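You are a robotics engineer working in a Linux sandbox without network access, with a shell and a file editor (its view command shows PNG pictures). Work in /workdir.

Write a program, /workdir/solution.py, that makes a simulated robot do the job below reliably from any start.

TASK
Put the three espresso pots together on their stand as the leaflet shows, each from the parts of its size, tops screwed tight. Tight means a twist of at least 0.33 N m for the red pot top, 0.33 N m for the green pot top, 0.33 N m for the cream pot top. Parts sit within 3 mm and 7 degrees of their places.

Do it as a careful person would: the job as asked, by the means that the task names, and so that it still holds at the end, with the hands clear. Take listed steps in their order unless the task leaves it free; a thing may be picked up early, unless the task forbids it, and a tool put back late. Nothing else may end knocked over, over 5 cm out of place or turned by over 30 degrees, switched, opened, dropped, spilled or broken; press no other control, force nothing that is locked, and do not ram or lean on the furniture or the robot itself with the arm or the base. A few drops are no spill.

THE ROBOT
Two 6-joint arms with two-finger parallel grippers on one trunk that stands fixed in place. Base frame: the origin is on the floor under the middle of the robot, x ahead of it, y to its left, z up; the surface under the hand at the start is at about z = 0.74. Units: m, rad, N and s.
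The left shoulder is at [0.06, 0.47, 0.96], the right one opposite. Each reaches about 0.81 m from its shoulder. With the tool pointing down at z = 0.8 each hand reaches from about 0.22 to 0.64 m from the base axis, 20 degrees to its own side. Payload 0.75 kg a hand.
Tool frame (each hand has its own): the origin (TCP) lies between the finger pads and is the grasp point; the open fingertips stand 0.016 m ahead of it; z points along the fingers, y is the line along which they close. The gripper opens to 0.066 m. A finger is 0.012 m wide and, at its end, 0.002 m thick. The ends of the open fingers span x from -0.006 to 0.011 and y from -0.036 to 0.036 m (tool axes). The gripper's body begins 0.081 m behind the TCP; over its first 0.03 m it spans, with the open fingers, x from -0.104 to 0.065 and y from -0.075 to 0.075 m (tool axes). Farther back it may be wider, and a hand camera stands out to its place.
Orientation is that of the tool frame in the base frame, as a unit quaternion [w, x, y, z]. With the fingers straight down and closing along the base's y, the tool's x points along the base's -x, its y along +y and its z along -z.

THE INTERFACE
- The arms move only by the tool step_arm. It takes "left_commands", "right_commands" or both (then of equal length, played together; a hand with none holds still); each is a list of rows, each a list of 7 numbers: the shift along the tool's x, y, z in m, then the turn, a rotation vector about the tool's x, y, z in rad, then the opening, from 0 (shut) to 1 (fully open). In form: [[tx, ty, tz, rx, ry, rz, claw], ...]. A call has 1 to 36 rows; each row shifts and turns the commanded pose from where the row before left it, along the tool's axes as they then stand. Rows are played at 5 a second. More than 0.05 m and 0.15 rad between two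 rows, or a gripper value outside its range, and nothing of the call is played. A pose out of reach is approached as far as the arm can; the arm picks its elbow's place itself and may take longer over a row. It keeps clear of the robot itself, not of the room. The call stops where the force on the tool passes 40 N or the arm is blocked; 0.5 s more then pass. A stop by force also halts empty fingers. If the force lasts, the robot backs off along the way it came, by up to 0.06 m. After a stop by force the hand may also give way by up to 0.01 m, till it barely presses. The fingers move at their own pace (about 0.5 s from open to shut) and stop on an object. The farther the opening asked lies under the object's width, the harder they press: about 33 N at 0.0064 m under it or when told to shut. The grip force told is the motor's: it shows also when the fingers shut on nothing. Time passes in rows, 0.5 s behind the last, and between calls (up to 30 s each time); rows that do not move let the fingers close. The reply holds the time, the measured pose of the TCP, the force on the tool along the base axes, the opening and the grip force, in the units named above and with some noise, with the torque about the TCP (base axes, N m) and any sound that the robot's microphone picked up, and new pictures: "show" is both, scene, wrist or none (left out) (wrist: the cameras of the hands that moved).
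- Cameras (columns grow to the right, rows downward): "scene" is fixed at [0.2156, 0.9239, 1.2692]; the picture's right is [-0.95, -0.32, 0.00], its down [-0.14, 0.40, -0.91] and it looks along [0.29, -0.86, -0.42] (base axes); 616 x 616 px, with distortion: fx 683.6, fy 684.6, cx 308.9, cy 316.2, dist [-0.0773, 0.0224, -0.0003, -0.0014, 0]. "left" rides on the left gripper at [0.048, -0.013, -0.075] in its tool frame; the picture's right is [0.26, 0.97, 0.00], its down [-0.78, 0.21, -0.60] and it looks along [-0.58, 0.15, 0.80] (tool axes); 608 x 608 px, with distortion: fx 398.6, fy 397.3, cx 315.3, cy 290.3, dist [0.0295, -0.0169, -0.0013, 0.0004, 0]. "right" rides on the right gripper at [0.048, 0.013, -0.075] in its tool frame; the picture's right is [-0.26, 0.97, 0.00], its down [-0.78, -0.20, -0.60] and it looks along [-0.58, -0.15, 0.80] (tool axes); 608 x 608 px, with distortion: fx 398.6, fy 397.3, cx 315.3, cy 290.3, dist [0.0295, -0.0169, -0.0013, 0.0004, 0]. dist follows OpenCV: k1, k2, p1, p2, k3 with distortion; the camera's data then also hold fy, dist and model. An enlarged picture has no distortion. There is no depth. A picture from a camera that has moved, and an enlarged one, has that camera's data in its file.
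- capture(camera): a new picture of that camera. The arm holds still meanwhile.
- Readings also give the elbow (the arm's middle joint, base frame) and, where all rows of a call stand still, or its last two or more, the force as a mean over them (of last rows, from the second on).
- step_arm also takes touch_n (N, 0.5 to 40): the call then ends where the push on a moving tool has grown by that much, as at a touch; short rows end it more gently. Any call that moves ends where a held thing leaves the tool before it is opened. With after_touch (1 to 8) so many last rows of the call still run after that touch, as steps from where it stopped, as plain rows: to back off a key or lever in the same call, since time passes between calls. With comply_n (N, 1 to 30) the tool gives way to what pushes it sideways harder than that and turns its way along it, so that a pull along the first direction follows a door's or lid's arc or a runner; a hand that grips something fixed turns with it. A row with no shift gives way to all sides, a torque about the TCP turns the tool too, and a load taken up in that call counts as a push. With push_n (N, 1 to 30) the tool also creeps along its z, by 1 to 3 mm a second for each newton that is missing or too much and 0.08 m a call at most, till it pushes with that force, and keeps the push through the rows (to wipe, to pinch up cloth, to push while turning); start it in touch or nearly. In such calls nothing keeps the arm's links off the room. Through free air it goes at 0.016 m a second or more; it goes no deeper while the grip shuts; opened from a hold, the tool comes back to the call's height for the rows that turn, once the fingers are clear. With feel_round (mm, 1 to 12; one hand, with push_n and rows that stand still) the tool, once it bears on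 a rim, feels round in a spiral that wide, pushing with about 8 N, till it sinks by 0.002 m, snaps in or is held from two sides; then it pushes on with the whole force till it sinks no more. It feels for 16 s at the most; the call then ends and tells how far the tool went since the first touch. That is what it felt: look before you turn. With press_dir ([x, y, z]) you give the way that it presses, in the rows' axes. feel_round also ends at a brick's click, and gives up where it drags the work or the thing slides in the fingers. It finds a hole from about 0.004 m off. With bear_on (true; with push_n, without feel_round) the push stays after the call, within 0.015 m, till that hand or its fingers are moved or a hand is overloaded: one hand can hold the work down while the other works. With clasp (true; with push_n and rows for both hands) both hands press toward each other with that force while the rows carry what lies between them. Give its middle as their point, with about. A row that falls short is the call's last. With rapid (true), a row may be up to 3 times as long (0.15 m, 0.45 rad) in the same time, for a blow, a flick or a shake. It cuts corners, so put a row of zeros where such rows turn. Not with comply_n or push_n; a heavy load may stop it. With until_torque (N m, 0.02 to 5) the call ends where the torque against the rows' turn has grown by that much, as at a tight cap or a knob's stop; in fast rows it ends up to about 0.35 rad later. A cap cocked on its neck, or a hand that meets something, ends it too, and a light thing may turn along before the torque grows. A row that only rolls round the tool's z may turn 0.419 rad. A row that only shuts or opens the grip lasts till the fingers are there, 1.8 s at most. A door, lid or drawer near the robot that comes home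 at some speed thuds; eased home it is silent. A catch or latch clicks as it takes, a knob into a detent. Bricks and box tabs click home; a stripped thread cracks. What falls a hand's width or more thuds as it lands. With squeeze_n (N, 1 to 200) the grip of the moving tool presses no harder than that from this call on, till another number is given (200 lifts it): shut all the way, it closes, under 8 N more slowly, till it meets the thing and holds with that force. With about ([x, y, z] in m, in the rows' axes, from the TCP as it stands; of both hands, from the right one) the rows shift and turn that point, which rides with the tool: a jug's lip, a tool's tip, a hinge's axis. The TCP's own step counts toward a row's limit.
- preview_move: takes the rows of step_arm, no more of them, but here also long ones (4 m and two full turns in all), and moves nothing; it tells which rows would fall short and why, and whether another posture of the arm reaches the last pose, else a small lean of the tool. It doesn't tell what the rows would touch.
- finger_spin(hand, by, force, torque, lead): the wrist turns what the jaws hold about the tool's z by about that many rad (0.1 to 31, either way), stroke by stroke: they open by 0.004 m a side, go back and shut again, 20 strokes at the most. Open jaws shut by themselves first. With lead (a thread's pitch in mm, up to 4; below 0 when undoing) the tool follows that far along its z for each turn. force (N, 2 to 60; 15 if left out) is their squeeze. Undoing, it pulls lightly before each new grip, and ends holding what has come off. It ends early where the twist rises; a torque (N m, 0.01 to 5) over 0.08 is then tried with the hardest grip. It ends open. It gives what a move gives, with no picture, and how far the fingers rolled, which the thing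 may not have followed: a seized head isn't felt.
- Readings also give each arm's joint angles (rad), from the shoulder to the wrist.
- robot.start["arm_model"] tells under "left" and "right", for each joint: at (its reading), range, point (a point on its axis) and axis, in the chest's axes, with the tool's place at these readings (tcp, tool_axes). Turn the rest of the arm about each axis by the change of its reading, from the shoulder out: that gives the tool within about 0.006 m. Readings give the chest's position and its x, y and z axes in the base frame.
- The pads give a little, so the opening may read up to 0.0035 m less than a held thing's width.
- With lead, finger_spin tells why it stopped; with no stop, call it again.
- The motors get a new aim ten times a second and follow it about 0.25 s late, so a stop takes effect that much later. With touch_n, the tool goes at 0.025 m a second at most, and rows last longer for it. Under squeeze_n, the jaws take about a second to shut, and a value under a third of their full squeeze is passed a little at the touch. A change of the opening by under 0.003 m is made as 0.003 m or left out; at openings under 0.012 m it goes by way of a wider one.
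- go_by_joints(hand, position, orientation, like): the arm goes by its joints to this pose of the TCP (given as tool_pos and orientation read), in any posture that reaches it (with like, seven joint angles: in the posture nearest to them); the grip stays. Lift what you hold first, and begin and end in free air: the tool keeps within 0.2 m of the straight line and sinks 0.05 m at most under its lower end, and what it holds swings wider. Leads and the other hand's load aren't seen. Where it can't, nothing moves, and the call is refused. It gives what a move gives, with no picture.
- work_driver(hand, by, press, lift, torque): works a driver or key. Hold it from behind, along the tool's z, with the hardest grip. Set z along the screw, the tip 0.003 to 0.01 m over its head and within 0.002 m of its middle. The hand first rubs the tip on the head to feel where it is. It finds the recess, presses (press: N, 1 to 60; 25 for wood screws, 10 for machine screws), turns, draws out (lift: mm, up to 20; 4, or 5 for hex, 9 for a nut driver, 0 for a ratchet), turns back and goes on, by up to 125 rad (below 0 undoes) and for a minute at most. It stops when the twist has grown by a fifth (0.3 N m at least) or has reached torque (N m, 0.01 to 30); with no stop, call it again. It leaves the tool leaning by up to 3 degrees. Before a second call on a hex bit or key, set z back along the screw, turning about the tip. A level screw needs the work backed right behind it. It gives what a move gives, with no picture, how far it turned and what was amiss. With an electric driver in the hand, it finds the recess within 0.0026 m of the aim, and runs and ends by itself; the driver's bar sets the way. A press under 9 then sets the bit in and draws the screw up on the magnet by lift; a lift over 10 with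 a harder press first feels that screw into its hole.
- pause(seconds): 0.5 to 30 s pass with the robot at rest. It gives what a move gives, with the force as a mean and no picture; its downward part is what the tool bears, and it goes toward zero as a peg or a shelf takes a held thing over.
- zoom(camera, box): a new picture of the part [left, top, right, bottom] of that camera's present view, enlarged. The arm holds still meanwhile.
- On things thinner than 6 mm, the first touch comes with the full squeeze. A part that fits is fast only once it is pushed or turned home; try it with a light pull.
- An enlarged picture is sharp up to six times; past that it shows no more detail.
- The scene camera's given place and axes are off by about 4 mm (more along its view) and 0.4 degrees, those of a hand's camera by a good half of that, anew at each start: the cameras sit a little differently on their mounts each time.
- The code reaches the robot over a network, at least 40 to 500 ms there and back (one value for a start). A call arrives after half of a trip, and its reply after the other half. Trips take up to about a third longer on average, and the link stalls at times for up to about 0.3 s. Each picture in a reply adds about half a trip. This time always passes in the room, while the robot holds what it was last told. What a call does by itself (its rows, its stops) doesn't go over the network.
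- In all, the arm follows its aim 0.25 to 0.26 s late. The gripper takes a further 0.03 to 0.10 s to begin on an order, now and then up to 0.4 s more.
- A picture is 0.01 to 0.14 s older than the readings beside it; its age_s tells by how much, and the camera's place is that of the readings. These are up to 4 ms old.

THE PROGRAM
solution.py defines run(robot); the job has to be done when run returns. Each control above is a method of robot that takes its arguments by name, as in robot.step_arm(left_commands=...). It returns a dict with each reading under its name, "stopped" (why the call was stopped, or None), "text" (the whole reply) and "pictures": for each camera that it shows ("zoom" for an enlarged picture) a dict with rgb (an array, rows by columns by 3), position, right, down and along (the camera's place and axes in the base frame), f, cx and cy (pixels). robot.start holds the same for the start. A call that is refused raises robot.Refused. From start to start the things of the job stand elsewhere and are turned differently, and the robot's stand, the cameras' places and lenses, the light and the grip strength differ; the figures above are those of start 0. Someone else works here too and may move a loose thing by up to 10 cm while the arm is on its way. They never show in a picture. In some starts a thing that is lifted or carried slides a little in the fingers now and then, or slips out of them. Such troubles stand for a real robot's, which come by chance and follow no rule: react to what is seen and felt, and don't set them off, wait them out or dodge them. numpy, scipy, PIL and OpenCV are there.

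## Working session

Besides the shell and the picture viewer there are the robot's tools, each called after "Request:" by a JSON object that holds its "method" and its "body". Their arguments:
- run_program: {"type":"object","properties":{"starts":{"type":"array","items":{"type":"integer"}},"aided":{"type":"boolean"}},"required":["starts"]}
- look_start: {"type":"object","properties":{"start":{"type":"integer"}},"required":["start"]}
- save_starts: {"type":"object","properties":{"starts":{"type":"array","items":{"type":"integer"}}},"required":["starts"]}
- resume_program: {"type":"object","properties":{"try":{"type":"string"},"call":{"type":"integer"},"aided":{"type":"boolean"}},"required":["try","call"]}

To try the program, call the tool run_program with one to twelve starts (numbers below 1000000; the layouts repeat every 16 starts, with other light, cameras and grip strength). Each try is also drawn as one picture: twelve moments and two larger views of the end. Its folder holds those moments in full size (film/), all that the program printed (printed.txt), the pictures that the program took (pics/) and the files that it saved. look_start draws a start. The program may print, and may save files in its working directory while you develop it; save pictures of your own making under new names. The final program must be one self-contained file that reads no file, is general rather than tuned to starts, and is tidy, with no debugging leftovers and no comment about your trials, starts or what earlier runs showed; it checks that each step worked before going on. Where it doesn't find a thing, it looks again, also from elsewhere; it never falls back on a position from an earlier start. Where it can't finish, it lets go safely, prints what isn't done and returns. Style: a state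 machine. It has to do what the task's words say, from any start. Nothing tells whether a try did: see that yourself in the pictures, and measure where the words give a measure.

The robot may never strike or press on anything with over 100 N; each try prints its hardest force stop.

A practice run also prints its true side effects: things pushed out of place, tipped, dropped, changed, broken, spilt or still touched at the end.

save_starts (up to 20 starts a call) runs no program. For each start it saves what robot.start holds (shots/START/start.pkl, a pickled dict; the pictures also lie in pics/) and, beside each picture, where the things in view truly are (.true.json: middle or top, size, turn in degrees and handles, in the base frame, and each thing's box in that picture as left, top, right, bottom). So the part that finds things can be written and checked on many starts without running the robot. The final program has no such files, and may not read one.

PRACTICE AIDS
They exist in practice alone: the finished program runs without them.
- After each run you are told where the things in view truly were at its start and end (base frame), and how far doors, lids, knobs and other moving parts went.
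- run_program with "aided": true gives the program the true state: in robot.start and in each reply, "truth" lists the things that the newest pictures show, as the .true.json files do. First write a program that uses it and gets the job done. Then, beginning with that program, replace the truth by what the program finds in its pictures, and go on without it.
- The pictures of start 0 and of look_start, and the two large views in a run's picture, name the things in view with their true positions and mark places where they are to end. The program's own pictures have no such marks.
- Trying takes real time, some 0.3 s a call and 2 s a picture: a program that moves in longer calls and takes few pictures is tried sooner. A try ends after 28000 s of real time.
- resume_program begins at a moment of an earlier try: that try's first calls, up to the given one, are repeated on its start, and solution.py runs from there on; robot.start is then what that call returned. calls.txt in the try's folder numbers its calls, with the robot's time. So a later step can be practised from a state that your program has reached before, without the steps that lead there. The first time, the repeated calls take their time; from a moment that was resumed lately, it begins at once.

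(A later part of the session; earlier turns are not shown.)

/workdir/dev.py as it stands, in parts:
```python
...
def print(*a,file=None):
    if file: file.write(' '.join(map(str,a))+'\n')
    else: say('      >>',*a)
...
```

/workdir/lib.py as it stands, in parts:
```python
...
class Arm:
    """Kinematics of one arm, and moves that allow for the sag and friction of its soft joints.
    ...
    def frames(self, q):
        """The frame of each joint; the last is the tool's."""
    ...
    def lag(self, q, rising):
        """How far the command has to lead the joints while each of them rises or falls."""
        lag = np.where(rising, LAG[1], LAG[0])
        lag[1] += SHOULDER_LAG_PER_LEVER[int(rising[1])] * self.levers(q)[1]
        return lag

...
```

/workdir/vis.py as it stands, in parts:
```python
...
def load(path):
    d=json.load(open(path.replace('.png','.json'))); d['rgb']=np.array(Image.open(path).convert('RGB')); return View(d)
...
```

```bash
cd /workdir; grep -B14 -A3 "settled 205" runs/056_start104/dev.txt | cut -c1-150;  grep -A42 "^271   verify" runs/056_start104/dev.txt | cut -c1-150; python3 - <<'E'
import json
for l in open('runs/056_start104/log.jsonl'):
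    d=json.loads(l)
    if 196<=d['n']<=232 and 'left_tool_pos' in d:
        s='right'
        print(d['n'],d['call'],d['kw'],d[s+'_tool_pos'],d[s+'_force'],d[s+'_joint angles'],d['stopped'],d.get('text',''))
        if d['n']==205: print('   left',d['left_tool_pos'],d['left_elbow'],d['right_elbow'])
E
ls runs/056_start104/film; sed -n 201,216p runs/056_start104/calls.txt
```

```text
      sink 177 182 [0.6, -0.7, 3.4] q [-0.91  0.79  1.19 -0.03  0.75  0.28]
184   verify
      examined 186 large boiler n184 sup 0.48 [-2.1, 2.2, 2.2] tilt 1.5
      placed_fit 186 large boiler n188 sup 0.46 [-0.0, -0.5, 0.4] tilt 0.0
      offset [-0.0, -0.5, -0.0] choose True True TRUE [0.2, -1.5, 0.0] tilt 0 yaw -74.0 (0)
186 == approach small basket right cost 3.99 final True pitch 1.40 at [614.2, -230.0, 744.8]
      examined 189 small basket n154 sup 0.69 [-0.3, 0.7, 0.6] tilt 64.1
189   take
      open 42.6 of 43.5
200   carry
      held_fit 202 small basket n119 sup 0.66 [-0.8, 0.6, 1.5] tilt 4.1
      seat_fit 203 small boiler n44 sup 0.47 [-0.3, 0.2, -0.1] tilt 0.0
203   lower
      held_fit 205 small basket n119 sup 0.50 [0.2, -0.1, 0.1] tilt 0.4
      settled 205 207 False [0.4, -3.1, 9.8]
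207   lower
      held_fit 209 small basket n120 sup 0.53 [0.6, -0.4, 0.3] tilt 0.9
      settled 209 211 False [-0.1, -6.4, 21.2]
271   verify
      examined 273 small basket n137 sup 0.34 [-4.4, -1.6, 11.9] tilt 12.8
      placed_fit 273 small basket n144 sup 0.63 [-9.0, -5.7, 13.4] tilt 22.1
      seat_fit 273 small boiler n174 sup 0.39 [1.3, -1.6, 0.0] tilt 0.1
      offset [-10.3, -4.0, 13.4] verify False True TRUE [-4.0, -2.0, 12.0] tilt 24 yaw 9.0 (0)
273   verify
      examined 275 small basket n140 sup 0.37 [-5.9, -5.3, 17.2] tilt 13.6
      placed_fit 275 small basket n141 sup 0.64 [-9.2, -5.3, 13.7] tilt 22.1
      seat_fit 275 small boiler n168 sup 0.34 [1.3, -1.5, 0.0] tilt 0.1
      >> The small basket does not sit well.
      offset [-9.2, -5.3, 13.7] choose False True TRUE [-4.0, -2.0, 12.0] tilt 24 yaw 9.0 (0)
275 == approach small basket right cost 0.06 final True pitch 0.20 at [380.3, -128.8, 773.9]
      examined 277 small basket n164 sup 0.79 [-0.9, -1.0, 1.2] tilt 24.1
277   take
      unsettled 278 280 [1.0, 6.0, -30.6, 20.0, 69.3, 49.4]
      unsettled 281 283 [-0.3, 7.8, -32.5, 13.5, 69.6, 57.0]
      >> In state take: the fingers did not close on the small basket as they should
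      !! recover None open 0.0
284   recover
288 == approach medium basket right cost 2.21 final True pitch 1.40 at [616.6, -336.3, 744.6]
      examined 290 medium basket n158 sup 0.65 [-0.5, 0.8, 1.3] tilt 63.4
290   take
      open 51.0 of 51.5
298   carry
      held_fit 300 medium basket n106 sup 0.67 [-0.2, 0.1, -0.5] tilt 1.3
      seat_fit 301 medium boiler n0 sup 0.00 [0.0, 0.0, 0.0] tilt 0.0
      seat_fit 301 medium boiler n0 sup 0.00 [0.0, 0.0, 0.0] tilt 0.0
301   lower
      held_fit 303 medium basket n106 sup 0.41 [-0.0, 0.2, 0.0] tilt 0.3
      settled 303 304 True [-0.1, 0.2, -1.3]
306   verify
      examined 308 medium basket n108 sup 0.72 [2.0, 2.0, 0.7] tilt 0.4
      placed_fit 308 medium basket n108 sup 0.72 [2.0, 2.0, 0.7] tilt 0.4
      offset [0.0, 0.0, 0.0] choose True True TRUE [0.0, 0.0, 0.0] tilt 0 yaw -166.0 (0)
308 == approach large basket right cost 0.86 final True pitch 0.70 at [744.7, -399.8, 741.1]
      examined 310 large basket n167 sup 0.07 [-1.3, -20.4, 10.6] tilt 12.4
      >> The large basket is not where it was.
      !! locate None open 66.0
310   locate
      cpu 44 s
316 == approach large basket right cost 2.20 final True pitch 1.40 at [628.3, -384.6, 744.6]
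      examined 318 large basket n162 sup 0.58 [0.3, 0.2, 1.6] tilt 62.9
318   align
196 step_arm {'right_commands': 1} [0.6536, -0.2183, 0.7686] [9.8, 2.9, 2.8] [0.337, 1.119, 0.0, 0.733, 0.25, 0.997, -0.119] None 
197 step_arm {'right_commands': 1} [0.6517, -0.2202, 0.7672] [-12.3, -4.5, 1.6] [0.337, 1.119, 0.0, 0.733, 0.241, 1.009, -0.112] None 
198 step_arm {'right_commands': 1, 'squeeze_n': 10} [0.6512, -0.22, 0.7675] [-10.3, -4.1, 3.0] [0.337, 1.121, 0.0, 0.728, 0.241, 1.016, -0.108] None 
199 step_arm {'right_commands': 1, 'squeeze_n': 20} [0.6526, -0.2194, 0.7667] [13.4, 4.6, 2.4] [0.337, 1.121, 0.0, 0.733, 0.244, 1.004, -0.108] None 
200 step_arm {'right_commands': 4} [0.6535, -0.2192, 0.7913] [15.3, 4.8, -5.7] [0.337, 1.075, 0.0, 0.742, 0.241, 1.026, -0.101] None 
201 step_arm {'right_commands': 31} [0.3296, -0.0488, 0.8806] [0.8, 2.5, 2.2] [1.401, 0.866, 0.0, 1.429, -1.353, 1.59, 2.347] None 
204 step_arm {'right_commands': 11} [0.3782, -0.0966, 0.8376] [-3.9, -10.6, 6.3] [1.283, 0.915, 0.0, 1.58, -1.489, 1.515, 2.51] None 
206 step_arm {'right_commands': 1} [0.3787, -0.0964, 0.8366] [-3.1, -9.6, 5.4] [1.281, 0.918, 0.0, 1.578, -1.489, 1.513, 2.512] None 
207 step_arm {'right_commands': 1} [0.3781, -0.0979, 0.84] [4.1, 7.3, -7.5] [1.281, 0.915, 0.0, 1.578, -1.485, 1.525, 2.491] None 
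208 step_arm {'right_commands': 7} [0.377, -0.0975, 0.8404] [-3.6, -10.5, 5.9] [1.285, 0.916, 0.0, 1.576, -1.487, 1.534, 2.517] None 
210 step_arm {'right_commands': 1} [0.3771, -0.097, 0.8404] [-3.3, -7.7, 4.8] [1.285, 0.918, 0.0, 1.573, -1.487, 1.532, 2.517] None 
211 step_arm {'right_commands': 1} [0.3764, -0.1004, 0.8518] [3.9, 9.8, -8.8] [1.285, 0.908, 0.0, 1.573, -1.487, 1.574, 2.491] None 
212 step_arm {'right_commands': 6} [0.3758, -0.0961, 0.8479] [-4.0, -10.4, 5.4] [1.288, 0.911, 0.0, 1.567, -1.485, 1.557, 2.492] None 
214 step_arm {'right_commands': 1} [0.3764, -0.0952, 0.8422] [-3.3, -11.1, 5.4] [1.288, 0.925, 0.0, 1.557, -1.484, 1.548, 2.506] None 
215 step_arm {'right_commands': 1} [0.3731, -0.0982, 0.8617] [0.7, -0.5, -6.2] [1.293, 0.902, 0.0, 1.557, -1.484, 1.609, 2.452] None 
216 step_arm {'right_commands': 1} [0.3724, -0.098, 0.8632] [-1.0, -4.2, -5.4] [1.293, 0.901, 0.0, 1.555, -1.484, 1.613, 2.449] None 
217 step_arm {'right_commands': 4} [0.3699, -0.0947, 0.9151] [4.8, 12.9, -7.9] [1.3, 0.808, 0.0, 1.552, -1.494, 1.67, 2.354] None 
218 step_arm {'right_commands': 3} [0.3653, -0.0939, 0.94] [0.1, -3.4, -5.5] [1.307, 0.78, 0.0, 1.532, -1.504, 1.728, 2.295] None 
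220 step_arm {'right_commands': 25} [0.3527, -0.1367, 1.0151] [-1.4, -0.4, -6.7] [0.944, 0.412, 0.0, 1.169, -0.211, 1.728, -0.349] None 
222 step_arm {'right_commands': 7} [0.3987, -0.1186, 0.8999] [2.3, 2.4, 4.3] [0.855, 0.506, 0.0, 1.389, -0.134, 1.222, -0.044] None 
223 step_arm {'right_commands': 5} [0.4012, -0.1227, 0.8745] [2.2, 2.8, 5.5] [0.841, 0.536, 0.0, 1.426, -0.124, 1.159, -0.054] None 
224 step_arm {'right_commands': 1} [0.4056, -0.1198, 0.8491] [2.5, 2.4, 4.8] [0.822, 0.581, 0.0, 1.436, -0.08, 1.091, -0.106] None 
225 step_arm {'right_commands': 1} [0.4006, -0.124, 0.8731] [-1.0, -2.0, -6.0] [0.845, 0.539, 0.0, 1.428, -0.136, 1.164, -0.037] None 
226 step_arm {'right_commands': 9} [0.4007, -0.1216, 0.8621] [0.5, 0.6, 3.8] [0.846, 0.553, 0.0, 1.443, -0.134, 1.122, -0.047] None 
227 step_arm {'right_commands': 1} [0.4053, -0.1195, 0.8334] [2.4, 3.5, 3.3] [0.822, 0.604, 0.0, 1.454, -0.082, 1.049, -0.105] None 
228 step_arm {'right_commands': 1} [0.4014, -0.123, 0.861] [4.8, 4.1, -3.8] [0.845, 0.55, 0.0, 1.454, -0.138, 1.112, -0.028] None 
229 step_arm {'right_commands': 20} [0.3798, -0.1298, 0.8514] [6.4, 9.0, -1.0] [0.866, 0.522, 0.0, 1.536, -0.133, 1.087, -0.019] None 
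230 step_arm {'right_commands': 6} [0.4018, -0.1242, 0.8573] [-9.2, -8.8, 1.4] [0.838, 0.56, 0.0, 1.449, -0.126, 1.115, -0.056] None 
231 step_arm {'right_commands': 1} [0.4028, -0.1234, 0.8572] [-8.0, -9.4, -0.6] [0.836, 0.56, 0.0, 1.449, -0.122, 1.11, -0.056] None 
232 step_arm {'right_commands': 5} [0.3968, -0.1252, 0.9161] [-1.1, -1.1, -7.5] [0.862, 0.471, 0.0, 1.395, -0.166, 1.257, 0.007] None 
00_0s.png
01_39s.png
02_96s.png
03_168s.png
04_265s.png
05_378s.png
06_602s.png
07_828s.png
08_1020s.png
09_1190s.png
10_1465s.png
11_1697s.png
201 320.7 s step_arm
202 320.8 s zoom
203 324.0 s zoom
204 326.9 s step_arm
205 327.0 s zoom
206 330.5 s step_arm
207 331.3 s step_arm
208 333.3 s step_arm
209 333.4 s zoom
210 336.8 s step_arm
211 337.6 s step_arm
212 339.4 s step_arm
213 339.5 s zoom
214 343.1 s step_arm
215 343.9 s step_arm
216 344.9 s step_arm
```

View /workdir/runs/056_start104/film.png

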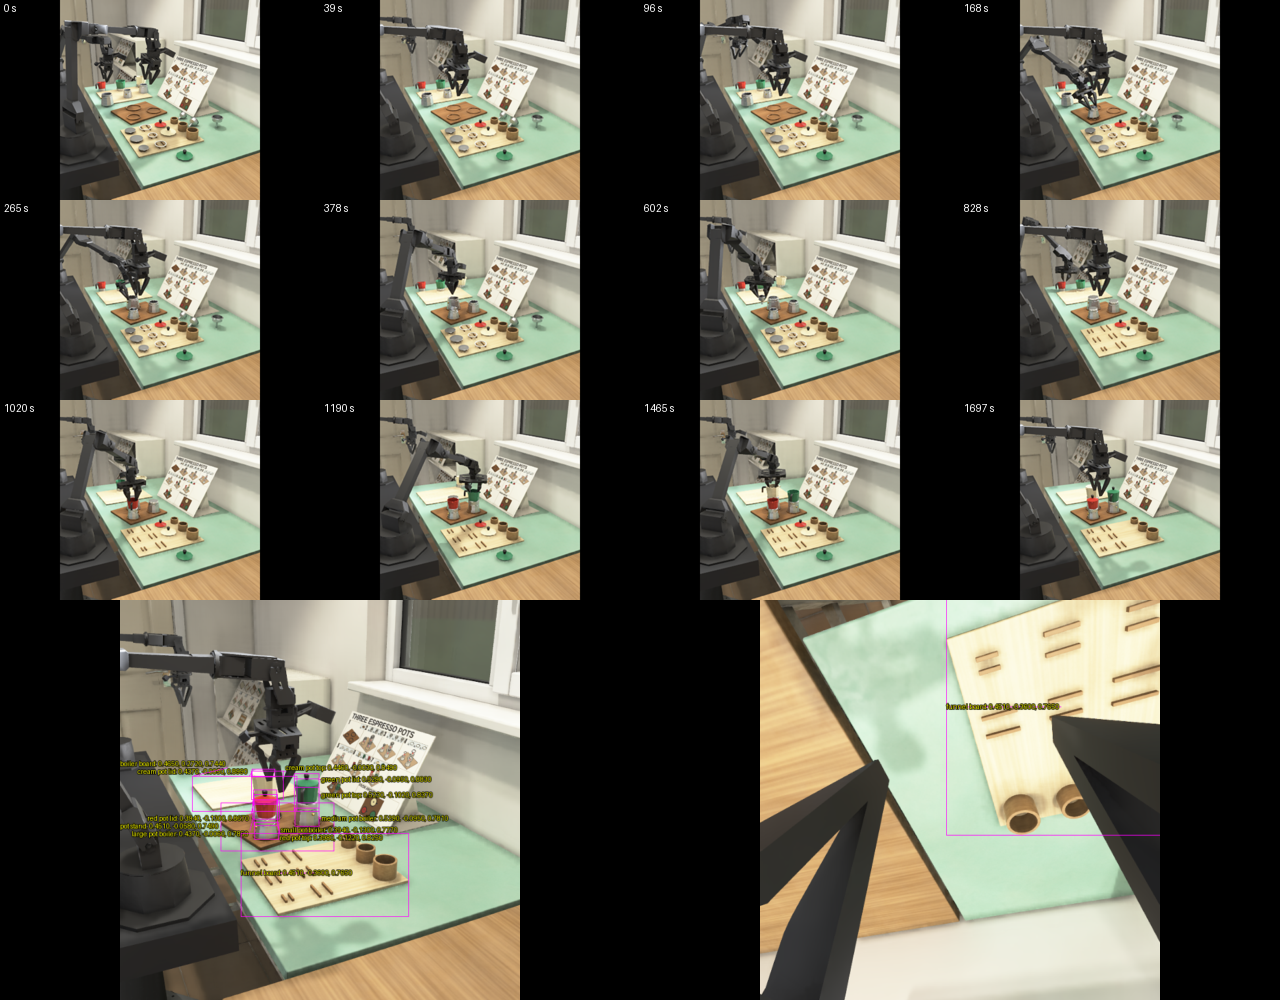

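```bash
cd /workdir; grep -h "In state recover" runs/*/dev.txt | sort | uniq -c | head; python3 - <<'E'
import json,glob,numpy as np
np.set_printoptions(precision=1,suppress=True,linewidth=200)
for l in open('runs/056_start104/log.jsonl'):
    d=json.loads(l)
    if d['n'] in(204,): print({k:v for k,v in d.items() if k!='truth'})
for l in open('runs/056_start104/lag.jsonl'):
    n,side,k,q0,q,aim,*_=json.loads(l)
    if 196<=n<=232: print(n,k,(np.array(aim)-q)*1e3,np.round(aim,3).tolist())
print()
# all runs: large aim-q after sends outside strokes
for f in sorted(glob.glob('runs/05[06]*/lag.jsonl')+glob.glob('runs/049*/lag.jsonl')):
    rows=[json.loads(l) for l in open(f)]
    bad=[(r[0],(np.array(r[5])-r[4])*1e3,np.round(r[4],2).tolist()) for r in rows if r[2]==1 and np.abs((np.array(r[5])-r[4])[[0,3,4]]).max()>0.035]
    if len(bad)>3: print(f[5:-10],len(bad),bad[0][0],bad[-1][0],bad[0][1],bad[0][2])
E
```

```text
{'stopped': None, 'time_s': 326.9, 'left_tool_pos': [0.3087, 0.4707, 1.0313], 'left_orientation': [0.021, 0.002, 1.0, 0.017], 'left_force': [2.4, 0.7, -0.6], 'left_wrist_torque': [0.01, -0.03, -0.01], 'left_opening': 0.066, 'left_grasp_force': 0.0, 'left_joint angles': [0.026, -0.386, 0.0, 2.056, -0.037, 1.431, 0.026], 'left_elbow': [0.0019, 0.472, 1.2598], 'right_tool_pos': [0.3782, -0.0966, 0.8376], 'right_orientation': [0.666, 0.123, 0.729, -0.102], 'right_force': [-3.9, -10.6, 6.3], 'right_wrist_torque': [-0.05, -0.1, -0.26], 'right_opening': 0.0426, 'right_grasp_force': 20.9, 'right_joint angles': [1.283, 0.915, 0.0, 1.58, -1.489, 1.515, 2.51], 'right_elbow': [0.138, -0.207, 1.0961], 'right hand out of reach, approached as far as the arm can': "row 10 (row 10: the arm would meet the robot's body; short by 0.005 m and 0.0 rad)", "right joints allow a turn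 about the tool's z of": [0.524, -5.411], 'n': 204, 'call': 'step_arm', 'kw': {'right_commands': 11}}
196 1 [ -0.3 -13.7  -4.1   2.9   3.3  -2.7] [0.336, 1.104, 0.729, 0.253, 1.001, -0.122]
197 1 [ -0.3 -14.3  -4.1   4.3   0.9  -1.4] [0.336, 1.104, 0.729, 0.245, 1.01, -0.113]
198 1 [ -0.5 -16.    0.9   4.2  -6.3  -5.4] [0.336, 1.104, 0.729, 0.245, 1.01, -0.113]
199 1 [ -0.4 -16.1  -3.3   1.2   6.7  -5.4] [0.336, 1.104, 0.729, 0.245, 1.01, -0.113]
200 4 [  0.2 -48.2 -17.8   0.   11.3   5.1] [0.337, 1.026, 0.725, 0.241, 1.038, -0.096]
201 31 [  0.4 -11.2   8.7 -10.4   1.1   3.7] [1.402, 0.854, 1.438, -1.363, 1.591, 2.351]
204 11 [ -4.7   9.9 -15.4  -7.5  -4.1  15.3] [1.278, 0.925, 1.565, -1.496, 1.511, 2.525]
206 1 [ -3.6  17.4 -13.1  -7.3 -22.   25.2] [1.278, 0.935, 1.565, -1.496, 1.492, 2.537]
207 1 [ -0.4 -18.8  -2.9  -3.9 -15.6  21. ] [1.281, 0.894, 1.575, -1.489, 1.511, 2.512]
208 7 [  0.5  20.7 -22.2  -5.6 -19.   14.3] [1.285, 0.937, 1.554, -1.492, 1.515, 2.531]
210 1 [  1.9  30.6 -19.6  -5.9 -47.2  24.8] [1.286, 0.947, 1.554, -1.492, 1.486, 2.542]
211 1 [  0.2 -12.4  -2.    0.6 -44.5  26. ] [1.285, 0.894, 1.571, -1.487, 1.53, 2.517]
212 6 [ -0.2  32.3 -18.5  -3.  -48.   37.1] [1.288, 0.943, 1.548, -1.488, 1.509, 2.529]
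214 1 [ -7.3  41.5  -9.6  -4.6 -78.2  56.4] [1.28, 0.965, 1.548, -1.488, 1.471, 2.562]
215 1 [ -5.1  -0.3  -2.6   0.3 -63.3  54. ] [1.287, 0.901, 1.554, -1.484, 1.546, 2.506]
216 1 [ -6.4   0.9  -1.1  -0.1 -67.9  57. ] [1.287, 0.901, 1.554, -1.484, 1.546, 2.506]
217 4 [-10.4  -2.9  16.6   3.8 -67.1  57.5] [1.289, 0.804, 1.569, -1.49, 1.604, 2.412]
218 3 [-11.   -8.7  15.8   6.4 -73.4  64.1] [1.296, 0.771, 1.548, -1.497, 1.655, 2.359]
220 25 [-52.7 -13.9  52.4  53.  -98.4 -74.6] [0.891, 0.398, 1.222, -0.158, 1.63, -0.424]
222 7 [-31.7  56.7  12.9  62.  -74.3 -77.3] [0.823, 0.562, 1.402, -0.072, 1.148, -0.121]
223 5 [-29.7  66.    2.1  64.8 -72.3 -84. ] [0.811, 0.602, 1.428, -0.059, 1.087, -0.138]
224 1 [-24.5  74.3  -8.2  69.3 -64.1 -92.9] [0.796, 0.655, 1.428, -0.011, 1.027, -0.199]
225 1 [-23.6  17.3   5.8  55.8 -75.6 -69. ] [0.821, 0.556, 1.434, -0.08, 1.089, -0.106]
226 9 [-29.3  69.   -3.1  69.4 -69.7 -85.7] [0.817, 0.621, 1.441, -0.065, 1.053, -0.133]
227 1 [-24.7  77.5 -13.6  75.2 -61.7 -94.8] [0.797, 0.681, 1.441, -0.007, 0.987, -0.2]
228 1 [-22.6  29.5  -2.4  56.2 -65.9 -77. ] [0.822, 0.579, 1.451, -0.082, 1.046, -0.105]
229 20 [-26.6  39.6   6.4  65.3 -77.9 -90.9] [0.84, 0.561, 1.543, -0.068, 1.009, -0.11]
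230 6 [-27.   68.8 -17.4  67.8 -68.8 -82.9] [0.811, 0.628, 1.432, -0.058, 1.047, -0.139]
231 1 [-25.   68.4 -16.8  63.8 -63.2 -82.9] [0.811, 0.628, 1.432, -0.058, 1.047, -0.139]
232 4 [-32.   14.4  11.1  56.2 -79.6 -76.2] [0.83, 0.485, 1.406, -0.11, 1.178, -0.069]

049_start69 17 592 629 [   1.4   45.3 -118.7    5.8  101.   -35.6] [1.01, 0.86, 0.99, -0.27, 1.23, -1.67]
049_start75 9 146 538 [  2.1 -19.4   0.2  40.1  -6.9 -41.2] [-0.79, 1.08, 0.9, 0.86, 0.27, -0.87]
050_start86 95 488 1175 [ -4.9 -41.8  44.1  24.6 -35.7 -21.4] [-0.7, 0.98, 0.91, 0.06, 0.53, -0.19]
050_start88 8 211 219 [  1.5 -20.2  12.4 -40.4 -16.3  36. ] [-0.85, 1.03, 0.96, -0.49, 0.21, 0.56]
050_start91 6 124 159 [  2.6 -15.6  -0.5  47.2  -8.8 -42.9] [-0.79, 1.06, 0.92, 0.88, 0.29, -0.95]
056_start104 30 210 284 [  1.9  30.6 -19.6  -5.9 -47.2  24.8] [1.28, 0.92, 1.57, -1.49, 1.53, 2.52]
```

```bash
cd /workdir; python3 - <<'E'
import json,glob,collections,re,numpy as np
K=collections.Counter(); ex={}
for f in sorted(glob.glob('runs/05*/log.jsonl')+glob.glob('runs/04[389]*/log.jsonl')):
    for l in open(f):
        d=json.loads(l)
        for k in d:
            if not re.match(r'(left|right)_',k): K[k]+=1; ex.setdefault(k,(f,d['n'],str(d[k])[:150]))
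            if 'out of reach' in k:
                s=k.split()[0]; print(f[5:-10],d['n'],s,d['kw'],d[s+'_tool_pos'],np.round(d[s+'_joint angles'],2).tolist(),d[s+'_elbow'],d[k][:130])
for k,c in K.items(): print(c,k,ex[k] if c<3000 and k!='truth' else '')
E
```

```text
043_start33 443 left {'left_commands': 1} [0.3685, 0.0535, 0.8323] [0.94, 0.5, 0.0, 1.71, -0.04, 0.5, 0.05] [0.176, 0.311, 1.1938] row 1 (row 1: the arm can't take that pose from this posture; short by 0.0 m and 0.07 rad)
043_start37 421 right {'right_commands': 1} [0.5303, 0.0341, 0.8431] [0.78, 0.92, 0.0, 1.02, 0.3, 0.48, -0.39] [0.255, -0.2771, 1.0949] row 1 (row 1: the arm can't take that pose from this posture; short by 0.0 m and 0.07 rad)
049_start69 586 right {'right_commands': 1} [0.4159, -0.0156, 0.8324] [0.9, 0.77, 0.0, 1.16, 0.02, 0.98, 0.06] [0.2162, -0.2721, 1.133] row 1 (row 1: the arm can't take that pose from this posture; short by 0.0 m and 0.052 rad)
049_start75 533 right {'right_commands': 1} [0.5842, -0.0259, 0.891] [0.7, 0.78, 0.0, 1.4, 3.05, 0.27, -3.05] [0.2549, -0.307, 1.131] row 1 (row 1: joint 4, 6 at its end (1 is at the shoulder); short by 0.004 m and 0.07 rad)
056_start104 204 right {'right_commands': 11} [0.3782, -0.0966, 0.8376] [1.28, 0.92, 0.0, 1.58, -1.49, 1.52, 2.51] [0.138, -0.207, 1.0961] row 10 (row 10: the arm would meet the robot's body; short by 0.005 m and 0.0 rad)
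056_start104 206 right {'right_commands': 1} [0.3787, -0.0964, 0.8366] [1.28, 0.92, 0.0, 1.58, -1.49, 1.51, 2.51] [0.1379, -0.2071, 1.095] row 1 (row 1: the arm would meet the robot's body; short by 0.006 m and 0.017 rad)
056_start104 210 right {'right_commands': 1} [0.3771, -0.097, 0.8404] [1.28, 0.92, 0.0, 1.57, -1.49, 1.53, 2.52] [0.1369, -0.2071, 1.095] row 1 (row 1: the arm would meet the robot's body; short by 0.01 m and 0.035 rad)
056_start104 214 right {'right_commands': 1} [0.3764, -0.0952, 0.8422] [1.29, 0.92, 0.0, 1.56, -1.48, 1.55, 2.51] [0.1371, -0.206, 1.093] row 1 (row 1: the arm would meet the robot's body; short by 0.01 m and 0.017 rad)
49878 stopped 
40808 time_s 
49878 truth 
49878 n 
49878 call 
49878 kw 
17840 left joints allow a turn about the tool's z of 
3834 taken 
22416 right joints allow a turn about the tool's z of 
55 1.93 times; it has an f, cx and cy of its own ('runs/043_start0/log.jsonl', 79, '')
59 1.42 times; it has an f, cx and cy of its own ('runs/043_start0/log.jsonl', 92, '')
56 1.85 times; it has an f, cx and cy of its own ('runs/043_start0/log.jsonl', 93, '')
53 1.46 times; it has an f, cx and cy of its own ('runs/043_start0/log.jsonl', 95, '')
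72 1.90 times; it has an f, cx and cy of its own ('runs/043_start0/log.jsonl', 114, '')
42 1.74 times; it has an f, cx and cy of its own ('runs/043_start0/log.jsonl', 116, '')
28 1.13 times; it has an f, cx and cy of its own ('runs/043_start0/log.jsonl', 123, '')
66 1.34 times; it has an f, cx and cy of its own ('runs/043_start0/log.jsonl', 124, '')
24 1.17 times; it has an f, cx and cy of its own ('runs/043_start0/log.jsonl', 126, '')
65 1.35 times; it has an f, cx and cy of its own ('runs/043_start0/log.jsonl', 136, '')
54 2.02 times; it has an f, cx and cy of its own ('runs/043_start0/log.jsonl', 138, '')
56 1.16 times; it has an f, cx and cy of its own ('runs/043_start0/log.jsonl', 144, '')
38 1.60 times; it has an f, cx and cy of its own ('runs/043_start0/log.jsonl', 145, '')
38 2.00 times; it has an f, cx and cy of its own ('runs/043_start0/log.jsonl', 166, '')
38 2.03 times; it has an f, cx and cy of its own ('runs/043_start0/log.jsonl', 169, '')
8 stopped in row 4 (right hand) ('runs/043_start0/log.jsonl', 173, 'the held thing left the tool; the commanded pose is now the measured one')
2645 text ('runs/043_start0/log.jsonl', 173, "['stopped in row 4 (right hand): the held thing left the tool; the commanded pose is now the measured one']")
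89 1.44 times; it has an f, cx and cy of its own ('runs/043_start0/log.jsonl', 196, '')
46 1.95 times; it has an f, cx and cy of its own ('runs/043_start0/log.jsonl', 197, '')
27 1.58 times; it has an f, cx and cy of its own ('runs/043_start0/log.jsonl', 209, '')
23 2.21 times; it has an f, cx and cy of its own ('runs/043_start0/log.jsonl', 211, '')
51 1.38 times; it has an f, cx and cy of its own ('runs/043_start0/log.jsonl', 223, '')
39 1.99 times; it has an f, cx and cy of its own ('runs/043_start0/log.jsonl', 224, '')
30 1.61 times; it has an f, cx and cy of its own ('runs/043_start0/log.jsonl', 244, '')
29 2.08 times; it has an f, cx and cy of its own ('runs/043_start0/log.jsonl', 246, '')
1 stopped in row 9 (right hand) ('runs/043_start0/log.jsonl', 259, 'the held thing left the tool; the commanded pose is now the measured one')
61 1.76 times; it has an f, cx and cy of its own ('runs/043_start0/log.jsonl', 312, '')
48 1.47 times; it has an f, cx and cy of its own ('runs/043_start0/log.jsonl', 319, '')
20 2.20 times; it has an f, cx and cy of its own ('runs/043_start0/log.jsonl', 320, '')
26 1.45 times; it has an f, cx and cy of its own ('runs/043_start0/log.jsonl', 322, '')
51 1.82 times; it has an f, cx and cy of its own ('runs/043_start0/log.jsonl', 329, '')
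40 1.64 times; it has an f, cx and cy of its own ('runs/043_start0/log.jsonl', 331, '')
66 1.98 times; it has an f, cx and cy of its own ('runs/043_start0/log.jsonl', 340, '')
45 1.84 times; it has an f, cx and cy of its own ('runs/043_start0/log.jsonl', 348, '')
37 1.75 times; it has an f, cx and cy of its own ('runs/043_start0/log.jsonl', 350, '')
17 2.17 times; it has an f, cx and cy of its own ('runs/043_start0/log.jsonl', 360, '')
58 1.81 times; it has an f, cx and cy of its own ('runs/043_start0/log.jsonl', 374, '')
39 1.54 times; it has an f, cx and cy of its own ('runs/043_start0/log.jsonl', 384, '')
38 1.83 times; it has an f, cx and cy of its own ('runs/043_start0/log.jsonl', 394, '')
52 1.97 times; it has an f, cx and cy of its own ('runs/043_start0/log.jsonl', 397, '')
58 1.37 times; it has an f, cx and cy of its own ('runs/043_start0/log.jsonl', 410, '')
20 2.29 times; it has an f, cx and cy of its own ('runs/043_start0/log.jsonl', 436, '')
19 2.33 times; it has an f, cx and cy of its own ('runs/043_start0/log.jsonl', 442, '')
10 2.31 times; it has an f, cx and cy of its own ('runs/043_start0/log.jsonl', 454, '')
14 2.35 times; it has an f, cx and cy of its own ('runs/043_start0/log.jsonl', 472, '')
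40 1.18 times; it has an f, cx and cy of its own ('runs/043_start0/log.jsonl', 516, '')
54 1.91 times; it has an f, cx and cy of its own ('runs/043_start0/log.jsonl', 517, '')
16 1.14 times; it has an f, cx and cy of its own ('runs/043_start0/log.jsonl', 519, '')
39 2.04 times; it has an f, cx and cy of its own ('runs/043_start0/log.jsonl', 539, '')
52 1.92 times; it has an f, cx and cy of its own ('runs/043_start0/log.jsonl', 611, '')
54 1.23 times; it has an f, cx and cy of its own ('runs/043_start0/log.jsonl', 619, '')
57 1.89 times; it has an f, cx and cy of its own ('runs/043_start0/log.jsonl', 620, '')
42 1.50 times; it has an f, cx and cy of its own ('runs/043_start0/log.jsonl', 636, '')
50 2.01 times; it has an f, cx and cy of its own ('runs/043_start33/log.jsonl', 79, '')
51 2.06 times; it has an f, cx and cy of its own ('runs/043_start33/log.jsonl', 105, '')
48 1.40 times; it has an f, cx and cy of its own ('runs/043_start33/log.jsonl', 114, '')
58 1.86 times; it has an f, cx and cy of its own ('runs/043_start33/log.jsonl', 137, '')
6 2.27 times; it has an f, cx and cy of its own ('runs/043_start33/log.jsonl', 148, '')
56 1.52 times; it has an f, cx and cy of its own ('runs/043_start33/log.jsonl', 182, '')
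39 1.62 times; it has an f, cx and cy of its own ('runs/043_start33/log.jsonl', 201, '')
31 2.15 times; it has an f, cx and cy of its own ('runs/043_start33/log.jsonl', 204, '')
31 1.53 times; it has an f, cx and cy of its own ('runs/043_start33/log.jsonl', 211, '')
57 1.29 times; it has an f, cx and cy of its own ('runs/043_start33/log.jsonl', 243, '')
55 1.31 times; it has an f, cx and cy of its own ('runs/043_start33/log.jsonl', 246, '')
29 1.68 times; it has an f, cx and cy of its own ('runs/043_start33/log.jsonl', 266, '')
54 1.49 times; it has an f, cx and cy of its own ('runs/043_start33/log.jsonl', 281, '')
19 2.26 times; it has an f, cx and cy of its own ('runs/043_start33/log.jsonl', 303, '')
32 1.48 times; it has an f, cx and cy of its own ('runs/043_start33/log.jsonl', 305, '')
37 1.80 times; it has an f, cx and cy of its own ('runs/043_start33/log.jsonl', 319, '')
25 1.63 times; it has an f, cx and cy of its own ('runs/043_start33/log.jsonl', 322, '')
19 1.41 times; it has an f, cx and cy of its own ('runs/043_start33/log.jsonl', 339, '')
33 1.67 times; it has an f, cx and cy of its own ('runs/043_start33/log.jsonl', 353, '')
39 1.78 times; it has an f, cx and cy of its own ('runs/043_start33/log.jsonl', 367, '')
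22 1.56 times; it has an f, cx and cy of its own ('runs/043_start33/log.jsonl', 370, '')
40 1.70 times; it has an f, cx and cy of its own ('runs/043_start33/log.jsonl', 392, '')
39 1.71 times; it has an f, cx and cy of its own ('runs/043_start33/log.jsonl', 418, '')
1 left hand out of reach, approached as far as the arm can ('runs/043_start33/log.jsonl', 443, "row 1 (row 1: the arm can't take that pose from this posture; short by 0.0 m and 0.07 rad)")
27 1.33 times; it has an f, cx and cy of its own ('runs/043_start33/log.jsonl', 482, '')
45 1.96 times; it has an f, cx and cy of its own ('runs/043_start33/log.jsonl', 483, '')
17 2.16 times; it has an f, cx and cy of its own ('runs/043_start33/log.jsonl', 501, '')
5 2.49 times; it has an f, cx and cy of its own ('runs/043_start33/log.jsonl', 516, '')
11 2.32 times; it has an f, cx and cy of its own ('runs/043_start33/log.jsonl', 536, '')
30 1.69 times; it has an f, cx and cy of its own ('runs/043_start33/log.jsonl', 625, '')
2621 stops so far ('runs/043_start33/log.jsonl', 632, '1, the hardest at 40 N')
4 stopped in row 5 (left hand) ('runs/043_start33/log.jsonl', 632, 'the force on the tool passed its limit at 40 N (the readings are from after the stop); the commanded pose is now the measured one')
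10 2.30 times; it has an f, cx and cy of its own ('runs/043_start33/log.jsonl', 640, '')
30 1.51 times; it has an f, cx and cy of its own ('runs/043_start33/log.jsonl', 649, '')
4 2.44 times; it has an f, cx and cy of its own ('runs/043_start33/log.jsonl', 650, '')
34 2.07 times; it has an f, cx and cy of its own ('runs/043_start33/log.jsonl', 672, '')
16 2.14 times; it has an f, cx and cy of its own ('runs/043_start33/log.jsonl', 674, '')
42 2.10 times; it has an f, cx and cy of its own ('runs/043_start33/log.jsonl', 749, '')
13 2.42 times; it has an f, cx and cy of its own ('runs/043_start33/log.jsonl', 757, '')
44 2.12 times; it has an f, cx and cy of its own ('runs/043_start33/log.jsonl', 781, '')
23 2.13 times; it has an f, cx and cy of its own ('runs/043_start33/log.jsonl', 878, '')
36 1.72 times; it has an f, cx and cy of its own ('runs/043_start33/log.jsonl', 896, '')
62 1.20 times; it has an f, cx and cy of its own ('runs/043_start33/log.jsonl', 907, '')
27 1.59 times; it has an f, cx and cy of its own ('runs/043_start33/log.jsonl', 955, '')
25 1.11 times; it has an f, cx and cy of its own ('runs/043_start33/log.jsonl', 964, '')
13 1.10 times; it has an f, cx and cy of its own ('runs/043_start33/log.jsonl', 967, '')
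22 1.57 times; it has an f, cx and cy of its own ('runs/043_start34/log.jsonl', 88, '')
48 1.25 times; it has an f, cx and cy of its own ('runs/043_start34/log.jsonl', 90, '')
47 1.94 times; it has an f, cx and cy of its own ('runs/043_start34/log.jsonl', 105, '')
38 1.19 times; it has an f, cx and cy of its own ('runs/043_start34/log.jsonl', 115, '')
58 1.22 times; it has an f, cx and cy of its own ('runs/043_start34/log.jsonl', 142, '')
58 1.24 times; it has an f, cx and cy of its own ('runs/043_start34/log.jsonl', 145, '')
38 1.87 times; it has an f, cx and cy of its own ('runs/043_start34/log.jsonl', 194, '')
38 2.09 times; it has an f, cx and cy of its own ('runs/043_start34/log.jsonl', 196, '')
57 1.30 times; it has an f, cx and cy of its own ('runs/043_start34/log.jsonl', 243, '')
51 1.79 times; it has an f, cx and cy of its own ('runs/043_start34/log.jsonl', 299, '')
50 1.73 times; it has an f, cx and cy of its own ('runs/043_start34/log.jsonl', 301, '')
43 1.88 times; it has an f, cx and cy of its own ('runs/043_start34/log.jsonl', 368, '')
6 3.21 times; it has an f, cx and cy of its own ('runs/043_start34/log.jsonl', 504, '')
4 2.75 times; it has an f, cx and cy of its own ('runs/043_start34/log.jsonl', 799, '')
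17 2.22 times; it has an f, cx and cy of its own ('runs/043_start34/log.jsonl', 815, '')
31 1.65 times; it has an f, cx and cy of its own ('runs/043_start34/log.jsonl', 1001, '')
44 1.77 times; it has an f, cx and cy of its own ('runs/043_start34/log.jsonl', 1034, '')
48 1.21 times; it has an f, cx and cy of its own ('runs/043_start35/log.jsonl', 218, '')
10 2.54 times; it has an f, cx and cy of its own ('runs/043_start35/log.jsonl', 276, '')
13 2.40 times; it has an f, cx and cy of its own ('runs/043_start35/log.jsonl', 304, '')
49 1.55 times; it has an f, cx and cy of its own ('runs/043_start35/log.jsonl', 376, '')
42 1.43 times; it has an f, cx and cy of its own ('runs/043_start35/log.jsonl', 435, '')
43 1.66 times; it has an f, cx and cy of its own ('runs/043_start35/log.jsonl', 528, '')
51 1.27 times; it has an f, cx and cy of its own ('runs/043_start35/log.jsonl', 599, '')
32 1.39 times; it has an f, cx and cy of its own ('runs/043_start35/log.jsonl', 628, '')
4 2.46 times; it has an f, cx and cy of its own ('runs/043_start35/log.jsonl', 629, '')
1 stopped in row 2 (left hand) ('runs/043_start35/log.jsonl', 775, 'the held thing left the tool; the commanded pose is now the measured one')
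4 stopped in row 6 (left hand) ('runs/043_start35/log.jsonl', 848, 'the arm was blocked (hand on something outside); the commanded pose is now the measured one')
3 heard ('runs/043_start35/log.jsonl', 873, 'thud')
2 2.80 times; it has an f, cx and cy of its own ('runs/043_start35/log.jsonl', 1040, '')
14 2.24 times; it has an f, cx and cy of its own ('runs/043_start36/log.jsonl', 242, '')
17 2.28 times; it has an f, cx and cy of its own ('runs/043_start36/log.jsonl', 437, '')
4 2.56 times; it has an f, cx and cy of its own ('runs/043_start36/log.jsonl', 681, '')
64 1.26 times; it has an f, cx and cy of its own ('runs/043_start37/log.jsonl', 116, '')
1 2.70 times; it has an f, cx and cy of its own ('runs/043_start37/log.jsonl', 187, '')
2 2.65 times; it has an f, cx and cy of its own ('runs/043_start37/log.jsonl', 195, '')
7 right hand out of reach, approached as far as the arm can ('runs/043_start37/log.jsonl', 421, "row 1 (row 1: the arm can't take that pose from this posture; short by 0.0 m and 0.07 rad)")
15 2.36 times; it has an f, cx and cy of its own ('runs/043_start37/log.jsonl', 435, '')
31 1.28 times; it has an f, cx and cy of its own ('runs/043_start37/log.jsonl', 555, '')
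6 1.04 times; it has an f, cx and cy of its own ('runs/043_start37/log.jsonl', 812, '')
24 2.05 times; it has an f, cx and cy of its own ('runs/043_start38/log.jsonl', 101, '')
7 2.41 times; it has an f, cx and cy of its own ('runs/043_start38/log.jsonl', 251, '')
6 2.52 times; it has an f, cx and cy of its own ('runs/043_start38/log.jsonl', 279, '')
2 2.61 times; it has an f, cx and cy of its own ('runs/043_start38/log.jsonl', 663, '')
23 1.01 times; it has an f, cx and cy of its own ('runs/043_start38/log.jsonl', 960, '')
1 stopped in row 13 (left hand) ('runs/043_start38/log.jsonl', 1180, 'the force on the tool passed its limit at 40 N (the readings are from after the stop); the commanded pose is now the measured one')
3 stopped in row 3 (left hand) ('runs/043_start38/log.jsonl', 1202, 'the force on the tool passed its limit at 40 N (the readings are from after the stop); the commanded pose is now the measured one')
1 stopped in row 18 (left hand) ('runs/043_start38/log.jsonl', 1244, 'the force on the tool passed its limit at 40 N (the readings are from after the stop); the commanded pose is now the measured one')
7 1.08 times; it has an f, cx and cy of its own ('runs/043_start38/log.jsonl', 1294, '')
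13 1.12 times; it has an f, cx and cy of its own ('runs/043_start38/log.jsonl', 1306, '')
16 1.07 times; it has an f, cx and cy of its own ('runs/043_start39/log.jsonl', 211, '')
9 1.06 times; it has an f, cx and cy of its own ('runs/043_start39/log.jsonl', 233, '')
20 1.09 times; it has an f, cx and cy of its own ('runs/043_start39/log.jsonl', 236, '')
7 2.38 times; it has an f, cx and cy of its own ('runs/043_start39/log.jsonl', 350, '')
20 1.15 times; it has an f, cx and cy of its own ('runs/043_start40/log.jsonl', 147, '')
3 stopped in row 4 (left hand) ('runs/043_start40/log.jsonl', 323, 'the force on the tool passed its limit at 40 N (the readings are from after the stop); the commanded pose is now the measured one')
5 2.39 times; it has an f, cx and cy of its own ('runs/043_start41/log.jsonl', 416, '')
5 2.37 times; it has an f, cx and cy of its own ('runs/043_start41/log.jsonl', 895, '')
47 1.32 times; it has an f, cx and cy of its own ('runs/043_start42/log.jsonl', 129, '')
5 2.43 times; it has an f, cx and cy of its own ('runs/043_start42/log.jsonl', 266, '')
26 2.19 times; it has an f, cx and cy of its own ('runs/043_start42/log.jsonl', 294, '')
15 2.11 times; it has an f, cx and cy of its own ('runs/043_start42/log.jsonl', 722, '')
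1 stopped in row 23 (right hand) ('runs/048_start51/log.jsonl', 332, 'the held thing left the tool; the commanded pose is now the measured one')
25 1.36 times; it has an f, cx and cy of its own ('runs/048_start51/log.jsonl', 785, '')
1 3.50 times; it has an f, cx and cy of its own ('runs/048_start51/log.jsonl', 1021, '')
15 3.31 times; it has an f, cx and cy of its own ('runs/048_start57/log.jsonl', 157, '')
1 stopped in row 1 (left hand) ('runs/048_start57/log.jsonl', 427, 'the force on the tool passed its limit at 40 N (the readings are from after the stop); the commanded pose is now the measured one')
1 3.27 times; it has an f, cx and cy of its own ('runs/048_start57/log.jsonl', 703, '')
3 3.24 times; it has an f, cx and cy of its own ('runs/048_start57/log.jsonl', 939, '')
7 3.54 times; it has an f, cx and cy of its own ('runs/049_start68/log.jsonl', 79, '')
14 3.35 times; it has an f, cx and cy of its own ('runs/049_start68/log.jsonl', 117, '')
18 2.23 times; it has an f, cx and cy of its own ('runs/049_start68/log.jsonl', 352, '')
22 2.18 times; it has an f, cx and cy of its own ('runs/049_start68/log.jsonl', 408, '')
7 3.62 times; it has an f, cx and cy of its own ('runs/049_start68/log.jsonl', 453, '')
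1 stopped in row 8 (left hand) ('runs/049_start68/log.jsonl', 575, 'the held thing left the tool; the commanded pose is now the measured one')
8 3.38 times; it has an f, cx and cy of its own ('runs/049_start68/log.jsonl', 586, '')
8 2.47 times; it has an f, cx and cy of its own ('runs/049_start68/log.jsonl', 649, '')
5 3.90 times; it has an f, cx and cy of its own ('runs/049_start69/log.jsonl', 223, '')
9 2.45 times; it has an f, cx and cy of its own ('runs/049_start69/log.jsonl', 271, '')
6 4.17 times; it has an f, cx and cy of its own ('runs/049_start69/log.jsonl', 327, '')
13 3.58 times; it has an f, cx and cy of its own ('runs/049_start69/log.jsonl', 476, '')
13 3.85 times; it has an f, cx and cy of its own ('runs/049_start69/log.jsonl', 607, '')
5 2.34 times; it has an f, cx and cy of its own ('runs/049_start69/log.jsonl', 766, '')
7 2.50 times; it has an f, cx and cy of its own ('runs/049_start70/log.jsonl', 220, '')
7 3.17 times; it has an f, cx and cy of its own ('runs/049_start70/log.jsonl', 823, '')
10 4.23 times; it has an f, cx and cy of its own ('runs/049_start71/log.jsonl', 230, '')
2 4.11 times; it has an f, cx and cy of its own ('runs/049_start71/log.jsonl', 621, '')
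6 2.51 times; it has an f, cx and cy of its own ('runs/049_start71/log.jsonl', 646, '')
11 3.14 times; it has an f, cx and cy of its own ('runs/049_start71/log.jsonl', 1262, '')
5 2.74 times; it has an f, cx and cy of its own ('runs/049_start72/log.jsonl', 366, '')
19 2.25 times; it has an f, cx and cy of its own ('runs/049_start73/log.jsonl', 168, '')
4 2.53 times; it has an f, cx and cy of its own ('runs/049_start73/log.jsonl', 207, '')
2 2.59 times; it has an f, cx and cy of its own ('runs/049_start73/log.jsonl', 595, '')
1 3.20 times; it has an f, cx and cy of its own ('runs/049_start73/log.jsonl', 653, '')
5 2.48 times; it has an f, cx and cy of its own ('runs/049_start74/log.jsonl', 222, '')
4 2.55 times; it has an f, cx and cy of its own ('runs/049_start74/log.jsonl', 433, '')
6 2.57 times; it has an f, cx and cy of its own ('runs/049_start74/log.jsonl', 775, '')
1 stopped in row 7 (left hand) ('runs/049_start75/log.jsonl', 117, 'the held thing left the tool; the commanded pose is now the measured one')
6 4.29 times; it has an f, cx and cy of its own ('runs/049_start75/log.jsonl', 208, '')
3 2.64 times; it has an f, cx and cy of its own ('runs/049_start75/log.jsonl', 357, '')
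2 3.42 times; it has an f, cx and cy of its own ('runs/049_start75/log.jsonl', 502, '')
5 3.11 times; it has an f, cx and cy of its own ('runs/049_start77/log.jsonl', 850, '')
3 stopped in row 1 (right hand) ('runs/049_start79/log.jsonl', 322, 'the force on the tool passed its limit at 46 N (the readings are from after the stop); the commanded pose is now the measured one')
13 3.67 times; it has an f, cx and cy of its own ('runs/050_start80/log.jsonl', 258, '')
10 3.71 times; it has an f, cx and cy of its own ('runs/050_start80/log.jsonl', 280, '')
1 2.69 times; it has an f, cx and cy of its own ('runs/050_start80/log.jsonl', 334, '')
1 4.12 times; it has an f, cx and cy of its own ('runs/050_start81/log.jsonl', 263, '')
3 1.02 times; it has an f, cx and cy of its own ('runs/050_start81/log.jsonl', 903, '')
3 2.58 times; it has an f, cx and cy of its own ('runs/050_start82/log.jsonl', 371, '')
1 stopped in row 6 (right hand) ('runs/050_start82/log.jsonl', 773, 'the held thing left the tool; the commanded pose is now the measured one')
1 stopped in row 5 (right hand) ('runs/050_start86/log.jsonl', 232, 'the held thing left the tool; the commanded pose is now the measured one')
1 stopped (right hand) ('runs/050_start88/log.jsonl', 418, 'the held thing left the tool; the commanded pose is now the measured one')
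2 3.46 times; it has an f, cx and cy of its own ('runs/050_start88/log.jsonl', 504, '')
2 2.66 times; it has an f, cx and cy of its own ('runs/050_start88/log.jsonl', 649, '')
1 2.60 times; it has an f, cx and cy of its own ('runs/050_start89/log.jsonl', 260, '')
3 1.05 times; it has an f, cx and cy of its own ('runs/050_start91/log.jsonl', 297, '')
1 4.35 times; it has an f, cx and cy of its own ('runs/055_start76/log.jsonl', 227, '')
1 2.71 times; it has an f, cx and cy of its own ('runs/056_start100/log.jsonl', 613, '')
1 stopped in row 9 (left hand) ('runs/056_start101/log.jsonl', 88, 'the held thing left the tool; the commanded pose is now the measured one')
1 stopped in row 28 (left hand) ('runs/056_start102/log.jsonl', 390, 'the held thing left the tool; the commanded pose is now the measured one')
2 4.83 times; it has an f, cx and cy of its own ('runs/056_start104/log.jsonl', 221, '')
3 4.76 times; it has an f, cx and cy of its own ('runs/056_start104/log.jsonl', 234, '')
1 4.75 times; it has an f, cx and cy of its own ('runs/056_start104/log.jsonl', 260, '')
1 2.98 times; it has an f, cx and cy of its own ('runs/056_start104/log.jsonl', 277, '')
2 4.01 times; it has an f, cx and cy of its own ('runs/056_start105/log.jsonl', 244, '')
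3 4.00 times; it has an f, cx and cy of its own ('runs/056_start105/log.jsonl', 305, '')
3 3.95 times; it has an f, cx and cy of its own ('runs/056_start105/log.jsonl', 317, '')
1 2.63 times; it has an f, cx and cy of its own ('runs/056_start105/log.jsonl', 527, '')
4 1.03 times; it has an f, cx and cy of its own ('runs/056_start107/log.jsonl', 252, '')
```

```bash
cd /workdir; cat > z3.py <<'E'
from lib import *
import json,glob,pickle
class R: start=pickle.load(open('shots/0/start.pkl','rb'))
A={s:Arm(R,s) for s in('left','right')}
W=[]
for f in sorted(glob.glob('runs/05[06]*/lag.jsonl')+glob.glob('runs/04[389]*/lag.jsonl')):
    rows=[json.loads(l) for l in open(f)]
    for s in A:
        r=[x for x in rows if x[1]==s]
        if not r: continue
        w=A[s].frames(np.array([x[4] for x in r]))[4][:,:3,3]
        ok=(w[:,2]<1.0)
        if ok.any():
            k=np.argmin(np.where(ok,w[:,0],9)); W.append((w[k,0],f[5:-10],s,r[k][0],np.round(w[k],3)))
for x in sorted(W,key=lambda x:x[0])[:14]: print(*x[1:])
E
python3 z3.py; grep -A14 "^166 == approach medium boiler" runs/056_start111/dev.txt | tail -5 | cut -c1-150;  grep -A24 "^2.. == approach small boiler" runs/056_start111/dev.txt | cut -c1-150 | head -30
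```

```text
049_start72 right 207 [ 0.134 -0.027  0.906]
050_start88 right 322 [ 0.138 -0.015  0.894]
043_start34 left 104 [ 0.141 -0.044  0.97 ]
056_start104 right 201 [0.143 0.015 0.911]
056_start98 left 109 [ 0.145 -0.039  0.963]
049_start78 left 550 [0.163 0.004 0.985]
049_start75 right 503 [ 0.171 -0.034  0.997]
056_start99 left 916 [0.171 0.048 0.977]
049_start73 left 1223 [ 0.174 -0.028  0.941]
050_start89 left 1246 [ 0.179 -0.02   0.95 ]
049_start69 right 237 [0.181 0.05  0.964]
056_start105 left 924 [ 0.182 -0.03   0.944]
048_start57 left 940 [0.182 0.    0.958]
049_start76 right 982 [ 0.183 -0.092  0.983]
      sink 185 192 [1.3, -1.2, 2.5] q [-0.79  0.81  1.23 -0.15  0.56  0.22]
194   verify
      examined 196 medium boiler n205 sup 0.49 [0.9, -0.4, 0.8] tilt 0.4
      placed_fit 196 medium boiler n205 sup 0.45 [1.1, -0.5, 0.7] tilt 0.0
      offset [1.1, -0.5, -0.0] choose True True TRUE [0.9, -0.2, 0.0] tilt 0 yaw -35.0 (0)
229 == approach small boiler right cost 0.17 final True pitch 0.25 at [354.1, -0.0, 755.4]
      examined 232 small boiler n233 sup 0.45 [-1.5, -1.4, 1.9] tilt 0.6
232   align
      flat_fit 234 small boiler n220 sup 0.44 [1.4, -1.2, -2.0] tilt 0.4
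234   take
      open 44.8 of 45.3
244   carry
      held_fit 246 small boiler n191 sup 0.50 [-0.4, 2.0, -2.8] tilt 0.5
      seat_fit 247 ring n43 sup 0.71 [-0.3, 0.2, 0.1] tilt 0.0
247   lower
      held_fit 249 small boiler n191 sup 0.49 [-0.0, -0.0, 0.0] tilt 0.5
      settled 249 250 True [-0.2, 0.3, -0.0]
      sink 250 256 [-0.1, 1.2, 1.4] q [ 0.95  0.77  1.23  0.21  1.03 -0.74]
258   verify
      examined 260 small boiler n222 sup 0.46 [-0.7, 0.2, 2.3] tilt 1.1
      placed_fit 260 small boiler n223 sup 0.39 [-0.5, 0.2, 0.2] tilt 0.0
      offset [-0.5, 0.2, -0.0] choose True True TRUE [0.0, 0.7, 0.0] tilt 0 yaw 56.0 (0)
260 == approach small basket right cost 0.27 final True pitch 0.50 at [583.7, -120.4, 747.3]
      examined 262 small basket n186 sup 0.78 [-0.7, 0.0, 1.4] tilt 0.0
262   take
      open 43.0 of 43.5
275   carry
      held_fit 277 small basket n140 sup 0.74 [0.2, -0.5, 0.6] tilt 0.5
      seat_fit 278 small boiler n176 sup 0.43 [0.1, 0.5, 0.2] tilt 0.0
278   lower
```

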